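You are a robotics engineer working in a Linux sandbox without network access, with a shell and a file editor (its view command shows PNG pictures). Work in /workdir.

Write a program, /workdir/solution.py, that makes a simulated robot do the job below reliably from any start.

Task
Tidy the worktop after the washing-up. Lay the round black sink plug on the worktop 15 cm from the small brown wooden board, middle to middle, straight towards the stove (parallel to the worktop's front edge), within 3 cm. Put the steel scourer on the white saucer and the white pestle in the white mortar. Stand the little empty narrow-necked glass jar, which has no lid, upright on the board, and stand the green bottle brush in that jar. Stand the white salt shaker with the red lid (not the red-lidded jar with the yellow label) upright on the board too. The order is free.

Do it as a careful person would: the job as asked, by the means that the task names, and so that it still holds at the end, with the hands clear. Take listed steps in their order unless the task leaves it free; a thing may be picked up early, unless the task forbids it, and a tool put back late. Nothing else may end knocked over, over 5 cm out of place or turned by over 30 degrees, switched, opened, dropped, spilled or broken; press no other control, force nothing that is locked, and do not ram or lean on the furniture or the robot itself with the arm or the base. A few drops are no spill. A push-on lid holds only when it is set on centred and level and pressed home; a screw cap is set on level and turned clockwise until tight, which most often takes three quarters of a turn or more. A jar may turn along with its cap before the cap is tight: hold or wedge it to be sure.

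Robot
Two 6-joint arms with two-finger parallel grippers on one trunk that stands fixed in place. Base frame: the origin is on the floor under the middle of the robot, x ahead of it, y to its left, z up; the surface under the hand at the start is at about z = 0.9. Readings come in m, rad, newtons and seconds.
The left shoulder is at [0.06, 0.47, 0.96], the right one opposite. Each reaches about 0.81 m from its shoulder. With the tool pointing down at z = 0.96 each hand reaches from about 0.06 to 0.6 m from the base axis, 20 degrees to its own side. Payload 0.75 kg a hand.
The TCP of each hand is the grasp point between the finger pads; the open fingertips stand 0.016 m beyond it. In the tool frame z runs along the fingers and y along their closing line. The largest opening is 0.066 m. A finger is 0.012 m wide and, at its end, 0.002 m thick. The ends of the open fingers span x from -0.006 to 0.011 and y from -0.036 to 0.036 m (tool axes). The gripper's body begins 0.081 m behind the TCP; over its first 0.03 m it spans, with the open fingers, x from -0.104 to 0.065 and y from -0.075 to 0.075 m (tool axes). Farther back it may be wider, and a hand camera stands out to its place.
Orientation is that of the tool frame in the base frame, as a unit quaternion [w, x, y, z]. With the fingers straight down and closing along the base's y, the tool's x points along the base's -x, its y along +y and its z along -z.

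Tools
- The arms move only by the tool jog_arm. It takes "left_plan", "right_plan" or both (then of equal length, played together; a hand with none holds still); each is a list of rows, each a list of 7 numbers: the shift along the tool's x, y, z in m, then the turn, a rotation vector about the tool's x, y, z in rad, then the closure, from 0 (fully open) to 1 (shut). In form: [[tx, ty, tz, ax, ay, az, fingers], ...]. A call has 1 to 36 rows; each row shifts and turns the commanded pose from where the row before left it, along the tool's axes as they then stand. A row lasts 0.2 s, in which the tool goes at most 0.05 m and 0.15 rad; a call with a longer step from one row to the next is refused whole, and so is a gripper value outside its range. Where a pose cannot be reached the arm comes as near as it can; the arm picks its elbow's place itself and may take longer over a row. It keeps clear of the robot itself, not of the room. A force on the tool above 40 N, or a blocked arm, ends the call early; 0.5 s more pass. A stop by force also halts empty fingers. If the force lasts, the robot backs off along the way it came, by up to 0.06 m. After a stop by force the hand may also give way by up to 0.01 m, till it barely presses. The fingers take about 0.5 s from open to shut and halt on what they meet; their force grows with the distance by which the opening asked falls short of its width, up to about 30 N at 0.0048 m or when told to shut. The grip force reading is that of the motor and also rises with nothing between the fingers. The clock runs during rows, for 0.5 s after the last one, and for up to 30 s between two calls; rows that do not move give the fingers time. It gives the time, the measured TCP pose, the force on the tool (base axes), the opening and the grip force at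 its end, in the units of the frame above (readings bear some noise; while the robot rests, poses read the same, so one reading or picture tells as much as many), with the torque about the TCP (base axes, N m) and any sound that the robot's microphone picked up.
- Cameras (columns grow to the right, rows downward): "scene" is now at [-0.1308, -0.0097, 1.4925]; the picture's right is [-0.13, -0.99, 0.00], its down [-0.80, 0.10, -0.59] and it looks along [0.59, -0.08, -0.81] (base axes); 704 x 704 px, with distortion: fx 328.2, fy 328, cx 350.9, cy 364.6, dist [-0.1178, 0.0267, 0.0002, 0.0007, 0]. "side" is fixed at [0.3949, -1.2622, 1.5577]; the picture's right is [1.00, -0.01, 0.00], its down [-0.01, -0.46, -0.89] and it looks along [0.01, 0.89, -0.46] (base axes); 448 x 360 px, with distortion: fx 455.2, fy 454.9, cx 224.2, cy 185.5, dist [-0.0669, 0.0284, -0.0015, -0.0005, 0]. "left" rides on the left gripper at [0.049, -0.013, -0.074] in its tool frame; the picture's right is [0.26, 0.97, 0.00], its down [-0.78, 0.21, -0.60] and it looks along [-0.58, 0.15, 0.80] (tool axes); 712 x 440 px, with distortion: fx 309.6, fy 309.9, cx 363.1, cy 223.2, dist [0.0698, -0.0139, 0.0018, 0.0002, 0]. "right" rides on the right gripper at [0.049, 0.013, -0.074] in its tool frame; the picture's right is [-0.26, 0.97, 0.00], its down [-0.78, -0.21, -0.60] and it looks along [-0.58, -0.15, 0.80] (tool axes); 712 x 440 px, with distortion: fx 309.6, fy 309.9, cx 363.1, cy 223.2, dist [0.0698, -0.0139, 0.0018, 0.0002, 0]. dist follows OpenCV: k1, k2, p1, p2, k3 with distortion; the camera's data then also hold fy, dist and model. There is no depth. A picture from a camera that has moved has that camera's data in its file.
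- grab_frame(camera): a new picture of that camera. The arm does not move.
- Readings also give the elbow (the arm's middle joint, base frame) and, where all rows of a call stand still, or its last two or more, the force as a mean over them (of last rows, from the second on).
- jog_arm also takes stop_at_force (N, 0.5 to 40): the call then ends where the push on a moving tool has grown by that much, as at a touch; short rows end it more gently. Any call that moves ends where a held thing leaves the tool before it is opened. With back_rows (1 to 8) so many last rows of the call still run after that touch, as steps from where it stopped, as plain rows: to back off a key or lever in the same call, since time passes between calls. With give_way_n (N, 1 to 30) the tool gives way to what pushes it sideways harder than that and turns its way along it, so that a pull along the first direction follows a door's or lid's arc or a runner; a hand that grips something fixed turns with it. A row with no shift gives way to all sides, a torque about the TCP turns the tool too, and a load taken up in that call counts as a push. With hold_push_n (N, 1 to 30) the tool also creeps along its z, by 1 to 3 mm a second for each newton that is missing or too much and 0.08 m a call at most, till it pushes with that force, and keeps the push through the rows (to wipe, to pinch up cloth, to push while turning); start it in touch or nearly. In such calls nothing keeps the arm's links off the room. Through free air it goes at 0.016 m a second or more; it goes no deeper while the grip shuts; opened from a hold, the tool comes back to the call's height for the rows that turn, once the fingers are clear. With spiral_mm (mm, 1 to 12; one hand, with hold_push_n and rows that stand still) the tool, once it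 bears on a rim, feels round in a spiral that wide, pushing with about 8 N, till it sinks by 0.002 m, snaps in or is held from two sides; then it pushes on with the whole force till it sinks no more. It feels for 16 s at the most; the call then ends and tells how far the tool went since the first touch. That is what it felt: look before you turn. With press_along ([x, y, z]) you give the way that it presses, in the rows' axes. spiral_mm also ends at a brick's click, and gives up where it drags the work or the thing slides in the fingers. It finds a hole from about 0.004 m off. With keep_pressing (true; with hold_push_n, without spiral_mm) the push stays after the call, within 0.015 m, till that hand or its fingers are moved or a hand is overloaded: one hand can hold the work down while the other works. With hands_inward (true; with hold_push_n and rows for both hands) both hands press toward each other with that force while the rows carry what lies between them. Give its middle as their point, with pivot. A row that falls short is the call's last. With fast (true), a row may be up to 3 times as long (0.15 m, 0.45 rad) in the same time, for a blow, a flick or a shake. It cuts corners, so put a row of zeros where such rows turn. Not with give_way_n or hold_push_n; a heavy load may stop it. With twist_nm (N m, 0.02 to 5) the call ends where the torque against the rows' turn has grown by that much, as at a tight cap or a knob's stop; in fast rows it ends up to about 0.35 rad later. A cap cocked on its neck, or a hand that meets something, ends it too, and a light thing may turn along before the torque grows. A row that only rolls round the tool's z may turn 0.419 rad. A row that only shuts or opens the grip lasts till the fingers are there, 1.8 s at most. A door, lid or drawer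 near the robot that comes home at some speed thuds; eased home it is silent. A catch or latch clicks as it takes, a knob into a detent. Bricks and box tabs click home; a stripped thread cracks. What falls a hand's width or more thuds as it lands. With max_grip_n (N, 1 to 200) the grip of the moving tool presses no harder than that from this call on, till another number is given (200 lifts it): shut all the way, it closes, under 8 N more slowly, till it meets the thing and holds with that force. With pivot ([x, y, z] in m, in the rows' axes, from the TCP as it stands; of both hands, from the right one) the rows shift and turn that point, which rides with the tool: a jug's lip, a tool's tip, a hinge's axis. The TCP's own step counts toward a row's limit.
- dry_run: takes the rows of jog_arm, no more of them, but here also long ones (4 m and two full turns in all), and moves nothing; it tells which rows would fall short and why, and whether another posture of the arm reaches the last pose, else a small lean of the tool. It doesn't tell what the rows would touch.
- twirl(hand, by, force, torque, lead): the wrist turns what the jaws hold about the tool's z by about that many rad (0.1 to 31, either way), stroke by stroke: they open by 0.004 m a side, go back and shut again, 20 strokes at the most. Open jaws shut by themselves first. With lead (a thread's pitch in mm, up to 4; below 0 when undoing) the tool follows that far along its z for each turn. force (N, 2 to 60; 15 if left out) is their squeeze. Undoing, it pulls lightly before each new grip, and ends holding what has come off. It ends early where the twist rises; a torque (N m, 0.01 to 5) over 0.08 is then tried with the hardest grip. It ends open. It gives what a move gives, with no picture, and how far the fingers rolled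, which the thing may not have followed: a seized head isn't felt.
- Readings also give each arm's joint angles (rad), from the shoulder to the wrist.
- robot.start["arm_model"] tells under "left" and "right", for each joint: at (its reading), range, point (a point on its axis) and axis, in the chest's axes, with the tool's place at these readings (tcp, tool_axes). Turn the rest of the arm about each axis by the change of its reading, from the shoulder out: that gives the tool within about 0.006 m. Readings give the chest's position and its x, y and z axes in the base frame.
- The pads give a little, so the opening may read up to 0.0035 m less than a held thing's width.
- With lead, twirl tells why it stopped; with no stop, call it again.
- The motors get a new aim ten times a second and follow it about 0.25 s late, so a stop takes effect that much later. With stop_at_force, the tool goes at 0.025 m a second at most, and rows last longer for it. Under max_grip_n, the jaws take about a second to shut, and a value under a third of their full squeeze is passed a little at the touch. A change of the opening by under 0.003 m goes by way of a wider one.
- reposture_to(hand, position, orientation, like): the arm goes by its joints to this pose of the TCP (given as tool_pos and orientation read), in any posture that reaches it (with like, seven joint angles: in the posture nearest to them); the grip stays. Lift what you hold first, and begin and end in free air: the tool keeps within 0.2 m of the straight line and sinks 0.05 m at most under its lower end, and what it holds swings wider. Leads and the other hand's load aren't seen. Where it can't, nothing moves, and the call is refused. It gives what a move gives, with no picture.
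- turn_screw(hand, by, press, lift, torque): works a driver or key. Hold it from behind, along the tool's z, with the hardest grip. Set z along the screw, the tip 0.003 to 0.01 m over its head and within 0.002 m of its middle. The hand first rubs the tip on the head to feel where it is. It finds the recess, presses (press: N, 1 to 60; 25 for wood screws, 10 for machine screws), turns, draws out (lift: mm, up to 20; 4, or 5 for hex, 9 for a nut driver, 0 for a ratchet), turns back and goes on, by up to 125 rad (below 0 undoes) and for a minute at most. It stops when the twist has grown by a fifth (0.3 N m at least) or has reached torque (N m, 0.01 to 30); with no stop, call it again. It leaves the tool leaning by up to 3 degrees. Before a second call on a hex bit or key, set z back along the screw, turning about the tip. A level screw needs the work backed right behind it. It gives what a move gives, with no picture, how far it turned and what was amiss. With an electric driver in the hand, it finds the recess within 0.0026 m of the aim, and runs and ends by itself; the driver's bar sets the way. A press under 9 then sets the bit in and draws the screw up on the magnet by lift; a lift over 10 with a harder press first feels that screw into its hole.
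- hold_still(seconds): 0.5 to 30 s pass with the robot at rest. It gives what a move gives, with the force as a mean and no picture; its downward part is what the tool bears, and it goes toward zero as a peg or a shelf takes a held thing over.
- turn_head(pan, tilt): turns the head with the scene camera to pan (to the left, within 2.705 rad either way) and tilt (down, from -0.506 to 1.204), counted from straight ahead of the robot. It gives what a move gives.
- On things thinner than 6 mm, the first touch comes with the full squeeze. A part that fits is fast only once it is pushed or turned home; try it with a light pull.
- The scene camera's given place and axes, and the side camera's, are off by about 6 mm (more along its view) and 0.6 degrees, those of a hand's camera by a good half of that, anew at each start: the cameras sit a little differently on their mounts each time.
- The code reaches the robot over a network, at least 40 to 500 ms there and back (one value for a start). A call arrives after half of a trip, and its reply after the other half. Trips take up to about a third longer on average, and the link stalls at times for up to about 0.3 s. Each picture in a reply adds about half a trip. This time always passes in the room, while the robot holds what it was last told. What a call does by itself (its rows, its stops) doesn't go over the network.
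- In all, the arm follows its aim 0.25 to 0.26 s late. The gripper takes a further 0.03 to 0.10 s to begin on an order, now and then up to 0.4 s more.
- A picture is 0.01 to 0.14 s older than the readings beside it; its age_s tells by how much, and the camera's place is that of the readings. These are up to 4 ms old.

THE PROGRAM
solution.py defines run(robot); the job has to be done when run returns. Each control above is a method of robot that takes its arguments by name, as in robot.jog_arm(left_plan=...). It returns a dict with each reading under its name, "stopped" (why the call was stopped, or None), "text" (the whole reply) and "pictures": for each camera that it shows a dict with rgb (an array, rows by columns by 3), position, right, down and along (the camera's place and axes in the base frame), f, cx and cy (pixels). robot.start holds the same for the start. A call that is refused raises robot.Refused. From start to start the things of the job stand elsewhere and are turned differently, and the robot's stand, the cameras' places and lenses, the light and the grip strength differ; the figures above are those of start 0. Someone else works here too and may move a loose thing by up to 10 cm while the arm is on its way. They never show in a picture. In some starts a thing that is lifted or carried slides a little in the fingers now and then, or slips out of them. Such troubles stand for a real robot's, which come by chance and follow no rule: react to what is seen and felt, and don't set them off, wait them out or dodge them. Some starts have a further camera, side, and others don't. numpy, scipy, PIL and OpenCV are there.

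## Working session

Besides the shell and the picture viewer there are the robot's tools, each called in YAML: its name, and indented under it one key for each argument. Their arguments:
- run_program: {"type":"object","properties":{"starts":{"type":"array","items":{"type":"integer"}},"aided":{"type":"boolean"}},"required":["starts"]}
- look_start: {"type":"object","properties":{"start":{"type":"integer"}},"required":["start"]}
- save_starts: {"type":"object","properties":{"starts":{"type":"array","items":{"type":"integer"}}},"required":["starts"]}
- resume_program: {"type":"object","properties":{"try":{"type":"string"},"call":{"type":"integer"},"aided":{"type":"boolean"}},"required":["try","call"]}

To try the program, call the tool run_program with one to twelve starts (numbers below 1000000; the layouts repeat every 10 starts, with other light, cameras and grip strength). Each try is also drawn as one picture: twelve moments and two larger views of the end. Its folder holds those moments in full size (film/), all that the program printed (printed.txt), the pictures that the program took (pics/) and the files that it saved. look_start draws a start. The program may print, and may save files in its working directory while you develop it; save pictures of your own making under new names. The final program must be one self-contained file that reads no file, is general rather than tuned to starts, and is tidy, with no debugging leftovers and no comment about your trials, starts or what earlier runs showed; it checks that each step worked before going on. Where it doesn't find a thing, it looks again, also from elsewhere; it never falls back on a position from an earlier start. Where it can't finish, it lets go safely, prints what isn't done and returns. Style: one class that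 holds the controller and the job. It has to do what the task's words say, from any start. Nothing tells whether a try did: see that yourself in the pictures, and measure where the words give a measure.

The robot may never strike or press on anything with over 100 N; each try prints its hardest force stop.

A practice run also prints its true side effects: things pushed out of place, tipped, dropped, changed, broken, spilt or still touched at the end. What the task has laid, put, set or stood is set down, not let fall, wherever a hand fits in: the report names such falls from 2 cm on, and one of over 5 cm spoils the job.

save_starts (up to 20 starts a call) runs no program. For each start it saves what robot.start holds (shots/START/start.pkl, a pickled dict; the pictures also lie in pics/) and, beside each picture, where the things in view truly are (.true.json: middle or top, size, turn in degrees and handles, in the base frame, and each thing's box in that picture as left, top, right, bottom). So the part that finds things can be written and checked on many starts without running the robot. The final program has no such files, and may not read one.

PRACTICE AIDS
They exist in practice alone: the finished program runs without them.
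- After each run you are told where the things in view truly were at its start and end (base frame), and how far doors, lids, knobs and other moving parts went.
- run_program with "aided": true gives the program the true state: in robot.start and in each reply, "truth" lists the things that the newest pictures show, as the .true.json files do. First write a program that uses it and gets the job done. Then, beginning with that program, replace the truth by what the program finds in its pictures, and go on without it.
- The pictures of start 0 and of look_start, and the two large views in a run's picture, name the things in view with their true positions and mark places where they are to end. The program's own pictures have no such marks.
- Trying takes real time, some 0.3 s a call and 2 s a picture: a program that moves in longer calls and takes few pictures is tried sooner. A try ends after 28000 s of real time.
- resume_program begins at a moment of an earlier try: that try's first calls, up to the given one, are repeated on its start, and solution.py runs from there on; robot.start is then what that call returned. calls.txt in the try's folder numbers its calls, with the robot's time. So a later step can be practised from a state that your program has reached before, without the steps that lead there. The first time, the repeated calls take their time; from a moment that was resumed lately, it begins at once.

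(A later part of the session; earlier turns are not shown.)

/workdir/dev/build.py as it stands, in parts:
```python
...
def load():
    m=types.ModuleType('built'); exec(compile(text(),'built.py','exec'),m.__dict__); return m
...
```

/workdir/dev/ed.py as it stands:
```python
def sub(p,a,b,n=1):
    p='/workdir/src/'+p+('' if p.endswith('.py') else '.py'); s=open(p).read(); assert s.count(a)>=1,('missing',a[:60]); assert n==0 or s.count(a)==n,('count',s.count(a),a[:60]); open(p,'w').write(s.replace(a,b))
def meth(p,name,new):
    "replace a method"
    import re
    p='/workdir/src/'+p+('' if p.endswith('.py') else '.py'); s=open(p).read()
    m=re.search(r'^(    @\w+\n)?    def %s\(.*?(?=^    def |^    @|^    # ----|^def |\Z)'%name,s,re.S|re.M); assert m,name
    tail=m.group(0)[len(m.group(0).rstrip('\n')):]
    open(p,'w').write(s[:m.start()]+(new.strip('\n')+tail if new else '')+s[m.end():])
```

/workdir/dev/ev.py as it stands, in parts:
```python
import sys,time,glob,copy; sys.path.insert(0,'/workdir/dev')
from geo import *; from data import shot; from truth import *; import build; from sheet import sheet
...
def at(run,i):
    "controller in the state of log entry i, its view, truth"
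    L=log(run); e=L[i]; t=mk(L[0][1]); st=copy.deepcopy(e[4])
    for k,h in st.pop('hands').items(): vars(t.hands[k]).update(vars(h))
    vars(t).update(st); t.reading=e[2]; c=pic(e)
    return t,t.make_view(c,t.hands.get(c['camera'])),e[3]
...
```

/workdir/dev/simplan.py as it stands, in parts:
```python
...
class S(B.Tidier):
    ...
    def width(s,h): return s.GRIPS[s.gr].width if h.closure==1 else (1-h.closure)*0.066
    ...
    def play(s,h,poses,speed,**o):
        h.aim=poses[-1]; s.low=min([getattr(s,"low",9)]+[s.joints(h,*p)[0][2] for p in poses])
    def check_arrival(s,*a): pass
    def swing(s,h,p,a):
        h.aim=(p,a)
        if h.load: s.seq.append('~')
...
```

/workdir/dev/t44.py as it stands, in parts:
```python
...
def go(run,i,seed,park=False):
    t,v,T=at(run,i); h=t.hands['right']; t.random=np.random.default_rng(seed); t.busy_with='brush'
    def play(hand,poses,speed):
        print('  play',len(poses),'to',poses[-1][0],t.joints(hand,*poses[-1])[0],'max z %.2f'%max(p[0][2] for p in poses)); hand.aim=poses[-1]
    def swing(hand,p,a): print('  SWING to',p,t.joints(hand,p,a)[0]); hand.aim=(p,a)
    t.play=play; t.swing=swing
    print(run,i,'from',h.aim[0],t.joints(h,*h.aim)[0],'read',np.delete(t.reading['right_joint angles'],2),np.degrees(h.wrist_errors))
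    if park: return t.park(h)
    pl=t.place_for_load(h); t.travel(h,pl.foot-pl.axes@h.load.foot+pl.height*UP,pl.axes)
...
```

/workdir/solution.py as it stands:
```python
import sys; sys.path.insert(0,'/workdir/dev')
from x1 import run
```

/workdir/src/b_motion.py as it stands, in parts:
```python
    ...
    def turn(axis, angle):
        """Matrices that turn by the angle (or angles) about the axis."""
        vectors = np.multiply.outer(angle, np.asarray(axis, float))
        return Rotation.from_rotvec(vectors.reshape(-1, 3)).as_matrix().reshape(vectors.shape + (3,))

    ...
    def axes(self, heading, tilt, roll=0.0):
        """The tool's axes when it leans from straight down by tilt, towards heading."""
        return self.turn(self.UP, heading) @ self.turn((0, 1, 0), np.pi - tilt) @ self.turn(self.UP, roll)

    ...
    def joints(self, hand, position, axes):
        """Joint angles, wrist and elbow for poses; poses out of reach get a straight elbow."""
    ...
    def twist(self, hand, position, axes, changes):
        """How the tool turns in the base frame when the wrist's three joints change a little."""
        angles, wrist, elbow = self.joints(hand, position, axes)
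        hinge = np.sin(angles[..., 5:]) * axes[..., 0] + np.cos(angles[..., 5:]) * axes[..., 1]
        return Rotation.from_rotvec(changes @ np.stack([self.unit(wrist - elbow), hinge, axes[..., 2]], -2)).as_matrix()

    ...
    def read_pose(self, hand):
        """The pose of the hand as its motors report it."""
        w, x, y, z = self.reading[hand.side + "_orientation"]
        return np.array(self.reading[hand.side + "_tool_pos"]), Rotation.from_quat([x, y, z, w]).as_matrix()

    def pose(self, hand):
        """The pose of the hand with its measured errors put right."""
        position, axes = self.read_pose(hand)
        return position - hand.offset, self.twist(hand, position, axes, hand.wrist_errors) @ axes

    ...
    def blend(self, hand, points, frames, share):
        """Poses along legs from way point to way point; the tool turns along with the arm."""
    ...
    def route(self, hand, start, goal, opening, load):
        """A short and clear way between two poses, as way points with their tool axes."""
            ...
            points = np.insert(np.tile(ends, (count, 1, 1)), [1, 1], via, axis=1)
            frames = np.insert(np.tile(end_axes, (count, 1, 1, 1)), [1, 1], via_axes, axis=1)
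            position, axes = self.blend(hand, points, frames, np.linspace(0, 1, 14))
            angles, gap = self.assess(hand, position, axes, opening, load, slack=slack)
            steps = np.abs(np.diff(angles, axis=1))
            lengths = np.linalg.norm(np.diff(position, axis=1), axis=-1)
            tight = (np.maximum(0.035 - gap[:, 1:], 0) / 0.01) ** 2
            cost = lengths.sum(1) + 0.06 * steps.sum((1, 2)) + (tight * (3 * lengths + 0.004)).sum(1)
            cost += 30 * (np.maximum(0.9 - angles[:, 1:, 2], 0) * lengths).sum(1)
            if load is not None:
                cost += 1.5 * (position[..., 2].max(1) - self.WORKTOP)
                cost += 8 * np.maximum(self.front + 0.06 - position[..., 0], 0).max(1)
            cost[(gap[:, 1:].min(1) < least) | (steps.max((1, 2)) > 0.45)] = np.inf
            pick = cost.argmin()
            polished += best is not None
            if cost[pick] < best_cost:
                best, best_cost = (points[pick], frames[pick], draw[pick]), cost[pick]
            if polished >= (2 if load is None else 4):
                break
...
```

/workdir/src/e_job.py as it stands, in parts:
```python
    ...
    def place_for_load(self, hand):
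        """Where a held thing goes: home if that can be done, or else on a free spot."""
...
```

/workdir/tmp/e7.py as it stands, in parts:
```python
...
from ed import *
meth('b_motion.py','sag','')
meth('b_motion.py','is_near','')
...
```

resume_program:
  try: "017_start410"
  call: 293

```text
start 410: the program ran to its end; ended at 452 s after 27 calls; force stops 0; side effects: bottle brush is still touched; picture: runs/019_start410/film.png
truly, at the start (base frame, m): sink plug middle [0.306, 0.024, 0.912], turned -10.0 degrees; worktop beside the sink top [0.39, -0.07, 0.9], turned -90.0 degrees; steel scourer middle [0.462, -0.029, 0.915], turned 158.0 degrees; saucer middle [0.361, 0.176, 0.91], turned -157.0 degrees; pestle middle [0.594, -0.138, 0.962], turned -110.0 degrees; mortar middle [0.567, 0.239, 0.933], turned 128.0 degrees; bottle brush jar middle [0.645, -0.201, 0.946], turned -115.0 degrees; small wooden board middle [0.398, -0.204, 0.906], turned -90.0 degrees; bottle brush middle [0.339, -0.44, 0.907], turned 0.0 degrees; soap bottle top [0.645, -0.201, 0.905], turned -115.0 degrees; salt shaker middle [0.595, -0.079, 0.956], turned -88.0 degrees; salt shaker lid middle [0.595, -0.079, 1.004], turned -88.0 degrees; kettle lid middle [0.475, -0.539, 1.143], turned to -0.0 degrees (shut 0.0, open 82.0); electric kettle middle [0.457, -0.562, 1.036], turned -128.0 degrees; pint glass middle [0.505, 0.575, 0.804], turned -90.0 degrees; garlic jar lid middle [0.713, -0.087, 1.014], turned -92.0 degrees
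truly, at the end (base frame, m): sink plug middle [0.402, -0.35, 0.912], turned -60.0 degrees; worktop beside the sink top [0.39, -0.07, 0.9], turned -90.0 degrees; steel scourer middle [0.352, 0.178, 0.92], turned 164.0 degrees; saucer middle [0.361, 0.177, 0.91], turned -156.0 degrees; pestle middle [0.568, 0.241, 0.974], turned -79.0 degrees; mortar middle [0.567, 0.239, 0.933], turned 128.0 degrees; bottle brush jar middle [0.353, -0.203, 0.958], turned -98.0 degrees; small wooden board middle [0.397, -0.205, 0.906], turned -90.0 degrees; bottle brush middle [0.328, -0.293, 1.251], turned 111.0 degrees; soap bottle top [0.353, -0.203, 0.917], turned -98.0 degrees; salt shaker middle [0.44, -0.205, 0.968], turned -89.0 degrees; salt shaker lid middle [0.44, -0.205, 1.016], turned -89.0 degrees; kettle lid middle [0.475, -0.539, 1.143], turned to -0.0 degrees (shut 0.0, open 82.0); electric kettle middle [0.457, -0.562, 1.036], turned -128.0 degrees
truly, parts that move: kettle lid turns from 0 (shut) to 82 (open) degrees: -0 at the start, -0 to -0 on the way, -0 at the end
at [ 0.31 -0.28  1.3 ] [ 0.77 -0.83  0.    2.15 -0.82  0.25  0.67]
fk check [-0.  0.  0.]
OK   [ 0.77 -0.83  2.15 -0.22  0.25  0.07] [ 0.29 -0.26  1.28] -> [ 0.77 -0.83  2.15 -0.23  0.25  0.07] None
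OK   [ 0.77 -0.83  2.15 -0.02  0.25 -0.13] [ 0.28 -0.25  1.28] -> [ 0.77 -0.83  2.15 -0.03  0.25 -0.13] None
OK   [ 0.77 -0.83  2.15 -0.02  0.25  0.67] [ 0.28 -0.25  1.28] -> [ 0.77 -0.83  2.15 -0.03  0.25  0.66] None
OK   [ 0.77 -0.83  2.15 -0.82  0.25 -0.13] [ 0.3  -0.28  1.3 ] -> [ 0.77 -0.83  2.15 -0.82  0.25 -0.13] None
OK   [ 0.77 -0.83  2.15  0.38  0.25 -0.53] [ 0.27 -0.24  1.29] -> [ 0.77 -0.82  2.15  0.36  0.25 -0.53] None
OK   [ 0.77 -0.83  2.15 -0.62 -0.3   0.47] [ 0.24 -0.25  1.38] -> [ 0.78 -0.82  2.15 -0.6  -0.29  0.44] None
OK   [ 0.77 -0.83  2.15 -0.42 -0.3   0.27] [ 0.24 -0.26  1.38] -> [ 0.76 -0.82  2.15 -0.46 -0.29  0.3 ] None
OK   [ 0.77 -0.83  2.15 -0.22 -0.3   0.07] [ 0.25 -0.27  1.39] -> [ 0.76 -0.82  2.15 -0.26 -0.29  0.11] None
NO   [ 0.77 -0.83  2.15 -0.02 -0.3   0.67] [ 0.26 -0.27  1.39] True it found no way there; nothing moved
OK   [ 0.77 -0.83  2.15 -0.82 -0.3  -0.13] [ 0.23 -0.24  1.37] -> [ 0.78 -0.82  2.15 -0.81 -0.28 -0.14] None
NO   [ 0.77 -0.83  2.15 -0.82 -0.9   0.67] [ 0.13 -0.25  1.42] True it found no way there; nothing moved
NO   [ 0.77 -0.83  2.15 -0.52 -0.9   0.37] [ 0.15 -0.28  1.44] True it found no way there; nothing moved
NO   [ 0.77 -0.83  2.15 -1.12 -0.3   0.97] [ 0.23 -0.23  1.35] True it found no way there; nothing moved
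OK   [ 0.77 -0.83  2.15 -0.02 -0.3  -0.13] [ 0.26 -0.27  1.39] -> [ 0.79 -0.82  2.14 -3.04  0.29  2.9 ] None
OK   [ 0.77 -0.83  2.15 -0.82 -0.3   0.67] [ 0.23 -0.24  1.37] -> [ 0.78 -0.82  2.15 -0.8  -0.29  0.65] None
every row is in reach
{'at': [0.86778, 0.1309, 0.0, 1.08385, -0.00017, 1.93609, 0.86603], 'range': [[-3.05433, 3.05433], [-1.81514, 1.22173], [0.0, 0.0], [0.03491, 3.10669], [-3.05433, 3.05433], [-1.8326, 2.19911], [-3.05433, 3.05433]], 'point': [[0.06, -0.47, -0.048], [0.06, -0.47, 0.0], [0.06, -0.47, 0.0], [0.1235, -0.3951, 0.2897], [0.2447, -0.2521, 0.3594], [0.3053, -0.1806, 0.3942], [0.3046, -0.1813, 0.2895]], 'axis': [[0.0, 0.0, 1.0], [-0.7629, 0.6465, 0.0], [0.0, 0.0, 0.0], [-0.7629, 0.6465, 0.0], [0.606, 0.7151, 0.3486], [-0.7629, 0.6466, -0.0002], [-0.0059, -0.0072, -1.0]], 'slides': [False, False, False, False, False, False, False], 'tcp': [0.3042, -0.182, 0.1945], 'tool_axes': [[-1.0, -0.0009, 0.0051], [-0.0009, 1.0, -0.0072], [-0.0051, -0.0072, -1.0]]}
```

```bash
cd /workdir && cat > dev/x1.py <<'E'
import sys; sys.path.insert(0,'/workdir/dev')
from ev import *
from scipy.spatial.transform import Rotation
UP=np.array([0,0,1.])
np.set_printoptions(precision=2,suppress=True,linewidth=170)
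def run(robot):
    t,v,T=at('017_start410',61); t.robot=robot; t.reading=robot.start; h=t.hands['right']; h.aim=t.read_pose(h)
    def fk(j):
        pan,lean,bend,tw,pi,ro=j; R=t.turn(UP,pan); a=lean+t.BEND; e=h.shoulder+t.UPPER_ARM*R@[np.sin(a),0,np.cos(a)]
        F=R@t.turn((0,1,0),lean+bend); A=F@t.turn(UP,tw)@t.turn((0,1,0),pi)@t.turn(UP,ro)
        return e+t.FOREARM*F[:,2]+t.HAND*A[:,2],A
    def to(j):
        p,A=fk(j); x,y,z,w=Rotation.from_matrix(A).as_quat().tolist()
        try: r=robot.reposture_to(hand='right',position=p.tolist(),orientation=[w,x,y,z],like=np.insert(np.array(j,float),2,0).tolist())
        except robot.Refused as e: return '.'
        return 'o' if np.abs(np.delete(r['right_joint angles'],2)-j).max()<.3 else 'F'
    for b in (np.delete(robot.start['right_joint angles'],2),np.array([.77,-.7,2.3,0,.25,0])):
        print('base',b,to(b))
        for pi in (-.12,-.3,-.6):
            line=''
            for tw in np.arange(-1.2,.9,.2):
                r=to(np.r_[b[:3],tw,pi,b[5]+b[3]-tw]); line+=r
                if r!='.' and to(b)!='o':
                    line+='!'
                    if to(np.r_[b[:4],-.1,b[5]])+to(b)!='oo': print(line,'lost'); return
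            print(pi,line)
E
```

```text
(no output)
```

resume_program:
  try: "017_start410"
  call: 293

```text
start 410: the program ran to its end; ended at 534 s after 106 calls; force stops 0; side effects: bottle brush is still touched; picture: runs/020_start410/film.png
truly, at the start (base frame, m): sink plug middle [0.306, 0.024, 0.912], turned -10.0 degrees; worktop beside the sink top [0.39, -0.07, 0.9], turned -90.0 degrees; steel scourer middle [0.462, -0.029, 0.915], turned 158.0 degrees; saucer middle [0.361, 0.176, 0.91], turned -157.0 degrees; pestle middle [0.594, -0.138, 0.962], turned -110.0 degrees; mortar middle [0.567, 0.239, 0.933], turned 128.0 degrees; bottle brush jar middle [0.645, -0.201, 0.946], turned -115.0 degrees; small wooden board middle [0.398, -0.204, 0.906], turned -90.0 degrees; bottle brush middle [0.339, -0.44, 0.907], turned 0.0 degrees; soap bottle top [0.645, -0.201, 0.905], turned -115.0 degrees; salt shaker middle [0.595, -0.079, 0.956], turned -88.0 degrees; salt shaker lid middle [0.595, -0.079, 1.004], turned -88.0 degrees; kettle lid middle [0.475, -0.539, 1.143], turned to -0.0 degrees (shut 0.0, open 82.0); electric kettle middle [0.457, -0.562, 1.036], turned -128.0 degrees; pint glass middle [0.505, 0.575, 0.804], turned -90.0 degrees; garlic jar lid middle [0.713, -0.087, 1.014], turned -92.0 degrees
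truly, at the end (base frame, m): sink plug middle [0.402, -0.35, 0.912], turned -60.0 degrees; worktop beside the sink top [0.39, -0.07, 0.9], turned -90.0 degrees; steel scourer middle [0.352, 0.178, 0.92], turned 164.0 degrees; saucer middle [0.361, 0.177, 0.91], turned -156.0 degrees; pestle middle [0.568, 0.241, 0.974], turned -79.0 degrees; mortar middle [0.567, 0.239, 0.933], turned 128.0 degrees; bottle brush jar middle [0.353, -0.203, 0.958], turned -98.0 degrees; small wooden board middle [0.397, -0.205, 0.906], turned -90.0 degrees; bottle brush middle [0.312, -0.248, 1.108], turned 120.0 degrees; soap bottle top [0.353, -0.203, 0.917], turned -98.0 degrees; salt shaker middle [0.44, -0.205, 0.968], turned -89.0 degrees; salt shaker lid middle [0.44, -0.205, 1.016], turned -89.0 degrees; kettle lid middle [0.475, -0.539, 1.143], turned to -0.0 degrees (shut 0.0, open 82.0); electric kettle middle [0.457, -0.562, 1.036], turned -128.0 degrees; kettle base middle [0.478, -0.535, 0.911], turned -128.0 degrees; oregano jar lid middle [0.71, -0.329, 0.977], turned -98.0 degrees
truly, parts that move: kettle lid turns from 0 (shut) to 82 (open) degrees: -0 at the start, -0 to -0 on the way, -0 at the end
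base [ 0.77 -0.83  2.15 -0.82  0.25  0.67] o
-0.12 ooooooooo.o
-0.3 .ooooo.....
-0.6 ...o.......
base [ 0.77 -0.7   2.3   0.    0.25  0.  ] o
-0.12 .oooooooooo
-0.3 ...ooooooo.
-0.6 ....ooooo..
```

```bash
cd /workdir && python3 - <<'E'
import sys; sys.path.insert(0,'dev')
from ed import *
sub('b_motion','''            cost += 30 * (np.maximum(0.9 - angles[:, 1:, 2], 0) * lengths).sum(1)
''','''            cost += 30 * (np.maximum(0.9 - angles[:, 1:, 2], 0) * lengths).sum(1)
            cost += (angles[..., 3] ** 2 * (np.abs(angles[..., 4]) < 0.4)).max(1)
''')
meth('b_motion','travel','''
    def pace(self, hand, path, path_axes):
        """The indices of the poses on a path that are a row apart, with a gentle start and stop."""
        speed, rate = (0.035, 0.13) if hand.load is None else (0.022, 0.1)
        bent = np.abs(np.diff(self.joints(hand, path, path_axes)[0], axis=0)).max(1)
        turned = Rotation.from_matrix(np.swapaxes(path_axes[:-1], 1, 2) @ path_axes[1:]).magnitude()
        effort = np.maximum(np.linalg.norm(np.diff(path, axis=0), axis=1) / speed, np.maximum(bent, turned) / rate)
        clock = np.r_[0, np.cumsum(effort + 1e-6)]
        ticks = np.arange(1, np.ceil(clock[-1]) + 3)
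        progress = np.cumsum(np.minimum(np.minimum(ticks, ticks[::-1]) / 3, 1))
        return np.searchsorted(clock, progress / progress[-1] * clock[-1]).clip(0, len(path) - 1)

    def travel(self, hand, position, axes):
        """Goes round everything known to a pose in free air, aiming higher by as much as the arm sags."""
        points, frames = self.route(hand, self.pose(hand), (position, axes), self.width(hand), hand.load)
        path, path_axes = self.blend(hand, points, frames, np.linspace(0, 1, 60))
        angles = self.joints(hand, path, path_axes)[0]
        raised = self.turn(self.UP, angles[:, 0]) @ self.turn((0, 1, 0), -self.SAG) @ self.turn(self.UP, -angles[:, 0])
        aims = hand.shoulder + hand.offset + np.einsum("nij,nj->ni", raised, path - hand.shoulder)
        aim_axes = raised @ self.twist(hand, path, path_axes, -hand.wrist_errors) @ path_axes
        pitches = np.array([angles[:, 4], angles[:, 4] - hand.wrist_errors[1]])
        sides = np.sign(pitches[1]) * (np.abs(pitches).min(0) > 0.11)
        sides[[0, -1]] = np.sign(pitches[1, [0, -1]])
        clear = np.nonzero(sides)[0]
        for number, leg in enumerate(np.split(clear, np.nonzero(np.diff(sides[clear]))[0] + 1)):
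            leg = np.arange(leg[0], leg[-1] + 1)
            if number:
                self.swing(hand, aims[leg[0]], aim_axes[leg[0]])
            leg = leg[self.pace(hand, path[leg], path_axes[leg])]
            self.play(hand, zip(aims[leg], aim_axes[leg]), 0.049)
''')
E
cat > dev/x2.py <<'E'
import sys; sys.path.insert(0,'/workdir/dev')
from ev import *
UP=np.array([0,0,1.])
np.set_printoptions(precision=2,suppress=True,linewidth=170)
def run(robot):
    t,v,T=at('017_start410',60); t.robot=robot; t.reading=robot.start; h=t.hands['right']; t.busy_with='brush'
    home=t.pose(h); home=(home[0]+.02*UP,home[1]); pl=t.place_for_load(h); goal=(pl.foot-pl.axes@h.load.foot+(pl.height+.03)*UP,pl.axes); rng=np.random.default_rng(1)
    old=t.swing; J=lambda:np.array(t.reading['right_joint angles'])[4:6]; out=[]
    def sw(hand,p,a):
        s='%s>%s'%(J(),t.joints(hand,p,a)[0][3:5])
        try: old(hand,p,a); out.append(s+str(J()))
        except t.Setback as e: out.append(s+' REFUSED'); raise
    t.swing=sw
    for k in range(24):
        if k>3 and k%2==0: h.wrist_errors=rng.normal(0,.04,3)
        p=(goal,home)[k%2]; out.clear(); t0=t.reading['t']
        for _ in range(4):
            try: t.travel(h,*p); break
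            except t.Setback as e: out.append(str(e)[:40])
        print(k,' '.join(out),J(),'%.0fs'%(t.reading['t']-t0))
E
printf "import sys; sys.path.insert(0,'/workdir/dev')\nfrom x2 import run\n" > solution.py; cd dev; sed -i 's/        h.aim=poses\[-1\]; s.low/        poses=list(poses); h.aim=poses[-1]; s.low/' simplan.py; python3 simplan.py 1 0 3
```

```text
0  el0.60  scoL0+0 pluR0+0 pesR2>0 pesL0+0 shaR0+0 jarR0+0 bruR1+1~ | 9s 
1  el0.67  scoL0+0 pluR0+0 pesL0+0 shaL0+0 jarL0+0 bruR1+1~ | 7s 
2  el0.77  scoL0+0 pluR0+0 pesL0+0 jarL0+0 shaL1+0 bruR1+1~ | 8s 
```

resume_program:
  try: "017_start410"
  call: 292

```text
start 410: the program ran to its end; ended at 734 s after 84 calls; force stops 0; side effects: none; picture: runs/021_start410/film.png
truly, at the start (base frame, m): sink plug middle [0.306, 0.024, 0.912], turned -10.0 degrees; worktop beside the sink top [0.39, -0.07, 0.9], turned -90.0 degrees; steel scourer middle [0.462, -0.029, 0.915], turned 158.0 degrees; saucer middle [0.361, 0.176, 0.91], turned -157.0 degrees; pestle middle [0.594, -0.138, 0.962], turned -110.0 degrees; mortar middle [0.567, 0.239, 0.933], turned 128.0 degrees; bottle brush jar middle [0.645, -0.201, 0.946], turned -115.0 degrees; small wooden board middle [0.398, -0.204, 0.906], turned -90.0 degrees; bottle brush middle [0.339, -0.44, 0.907], turned 0.0 degrees; soap bottle top [0.645, -0.201, 0.905], turned -115.0 degrees; salt shaker middle [0.595, -0.079, 0.956], turned -88.0 degrees; salt shaker lid middle [0.595, -0.079, 1.004], turned -88.0 degrees; kettle lid middle [0.475, -0.539, 1.143], turned to -0.0 degrees (shut 0.0, open 82.0); electric kettle middle [0.457, -0.562, 1.036], turned -128.0 degrees; pint glass middle [0.505, 0.575, 0.804], turned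 -90.0 degrees; garlic jar lid middle [0.713, -0.087, 1.014], turned -92.0 degrees
truly, at the end (base frame, m): sink plug middle [0.402, -0.35, 0.912], turned -60.0 degrees; worktop beside the sink top [0.39, -0.07, 0.9], turned -90.0 degrees; steel scourer middle [0.352, 0.178, 0.92], turned 164.0 degrees; saucer middle [0.361, 0.177, 0.91], turned -156.0 degrees; pestle middle [0.568, 0.241, 0.974], turned -79.0 degrees; mortar middle [0.567, 0.239, 0.933], turned 128.0 degrees; bottle brush jar middle [0.353, -0.203, 0.958], turned -98.0 degrees; small wooden board middle [0.397, -0.205, 0.906], turned -90.0 degrees; bottle brush middle [0.298, -0.245, 0.916], turned 105.0 degrees; soap bottle top [0.353, -0.203, 0.917], turned -98.0 degrees; salt shaker middle [0.44, -0.205, 0.968], turned -89.0 degrees; electric kettle middle [0.457, -0.562, 1.036], turned -128.0 degrees; kettle base middle [0.478, -0.535, 0.911], turned -128.0 degrees; kettle switch middle [0.408, -0.624, 0.938], turned to -0.0 degrees (shut 0.0, open 14.0); kettle lid middle [0.475, -0.539, 1.143], turned to -0.0 degrees (shut 0.0, open 82.0); big saucepan lid middle [0.398, -0.724, 0.926], turned 91.0 degrees
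truly, parts that move: kettle lid turns from 0 (shut) to 82 (open) degrees: -0 at the start, -0 to -0 on the way, -0 at the end; kettle switch turns from 0 (shut) to 14 (open) degrees: -0 at the start, -0 to -0 on the way, -0 at the end
0 [-0.89  0.19]>[ 0.63 -0.21][ 0.65 -0.2 ] [ 0.05 -0.76] 14s
1 [ 0.46 -0.22]>[-0.78  0.19][-0.78  0.18] [-0.41  1.08] 13s
2 [-0.8   0.18]>[ 0.58 -0.21][ 0.59 -0.2 ] [ 0.06 -0.76] 14s
3 [ 0.53 -0.21]>[-0.85  0.19][-0.8   0.18] the right arm did not arrive (stopped in [-0.41  1.08] 15s
4 [-0.68  0.17]>[ 0.7  -0.19][ 0.7  -0.18] [ 0.13 -0.74] 14s
5 [ 0.75 -0.2 ]>[-0.85  0.21][-0.87  0.21] [-0.37  1.09] 12s
6 [-0.56  0.17]>[ 0.76 -0.2 ][ 0.72 -0.19] [ 0.24 -0.76] 12s
7 [ 0.66 -0.23]>[-0.63  0.18][-0.65  0.17] [-0.29  1.09] 13s
8 [-0.6   0.19]>[ 0.75 -0.19][ 0.72 -0.18] [ 0.21 -0.73] 14s
9 [ 0.76 -0.18]>[-0.68  0.18][-0.66  0.18] [-0.33  1.1 ] 13s
10 [-0.69  0.2 ]>[ 0.78 -0.16][ 0.76 -0.15] [ 0.13 -0.68] 15s
11 [ 0.87 -0.15]>[-0.71  0.2 ][-0.7  0.2] [-0.36  1.13] 13s
12 [-0.54  0.22]>[ 0.99 -0.15][ 1.02 -0.14] [ 0.23 -0.68] 13s
13 [ 0.94 -0.17]>[-0.68  0.19][-0.68  0.18] [-0.33  1.13] 14s
14 [-0.71  0.21]>[ 0.89 -0.16][ 0.9  -0.15] [ 0.13 -0.68] 15s
15 [ 0.76 -0.16]>[-0.73  0.19][-0.7   0.18] [-0.38  1.13] 14s
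16 [-0.55  0.21]>[ 1.   -0.15][ 0.97 -0.14] [ 0.24 -0.66] 12s
17 [ 0.95 -0.15]>[-0.64  0.18][-0.63  0.18] [-0.32  1.13] 12s
18 [-0.67  0.16]>[ 0.62 -0.23][ 0.64 -0.22] [ 0.16 -0.77] 14s
19 [ 0.58 -0.21]>[-0.81  0.17][-0.78  0.17] [-0.34  1.06] 12s
20 [-0.28  0.3 ]>[ 1.25 -0.15][ 1.28 -0.14] [ 0.45 -0.58] 13s
21 there is no clear way for the right arm there is no clear way for the right arm there is no clear way for the right arm [ 1.36 -0.15]>[-0.58  0.31][-0.59  0.31] [-0.24  1.19] 19s
22 [-0.68  0.18]>[ 0.78 -0.18][ 0.81 -0.17] [ 0.2 -0.7] 14s
23 [ 0.92 -0.18]>[-0.7  0.2][-0.69  0.2 ] [-0.33  1.11] 12s
```

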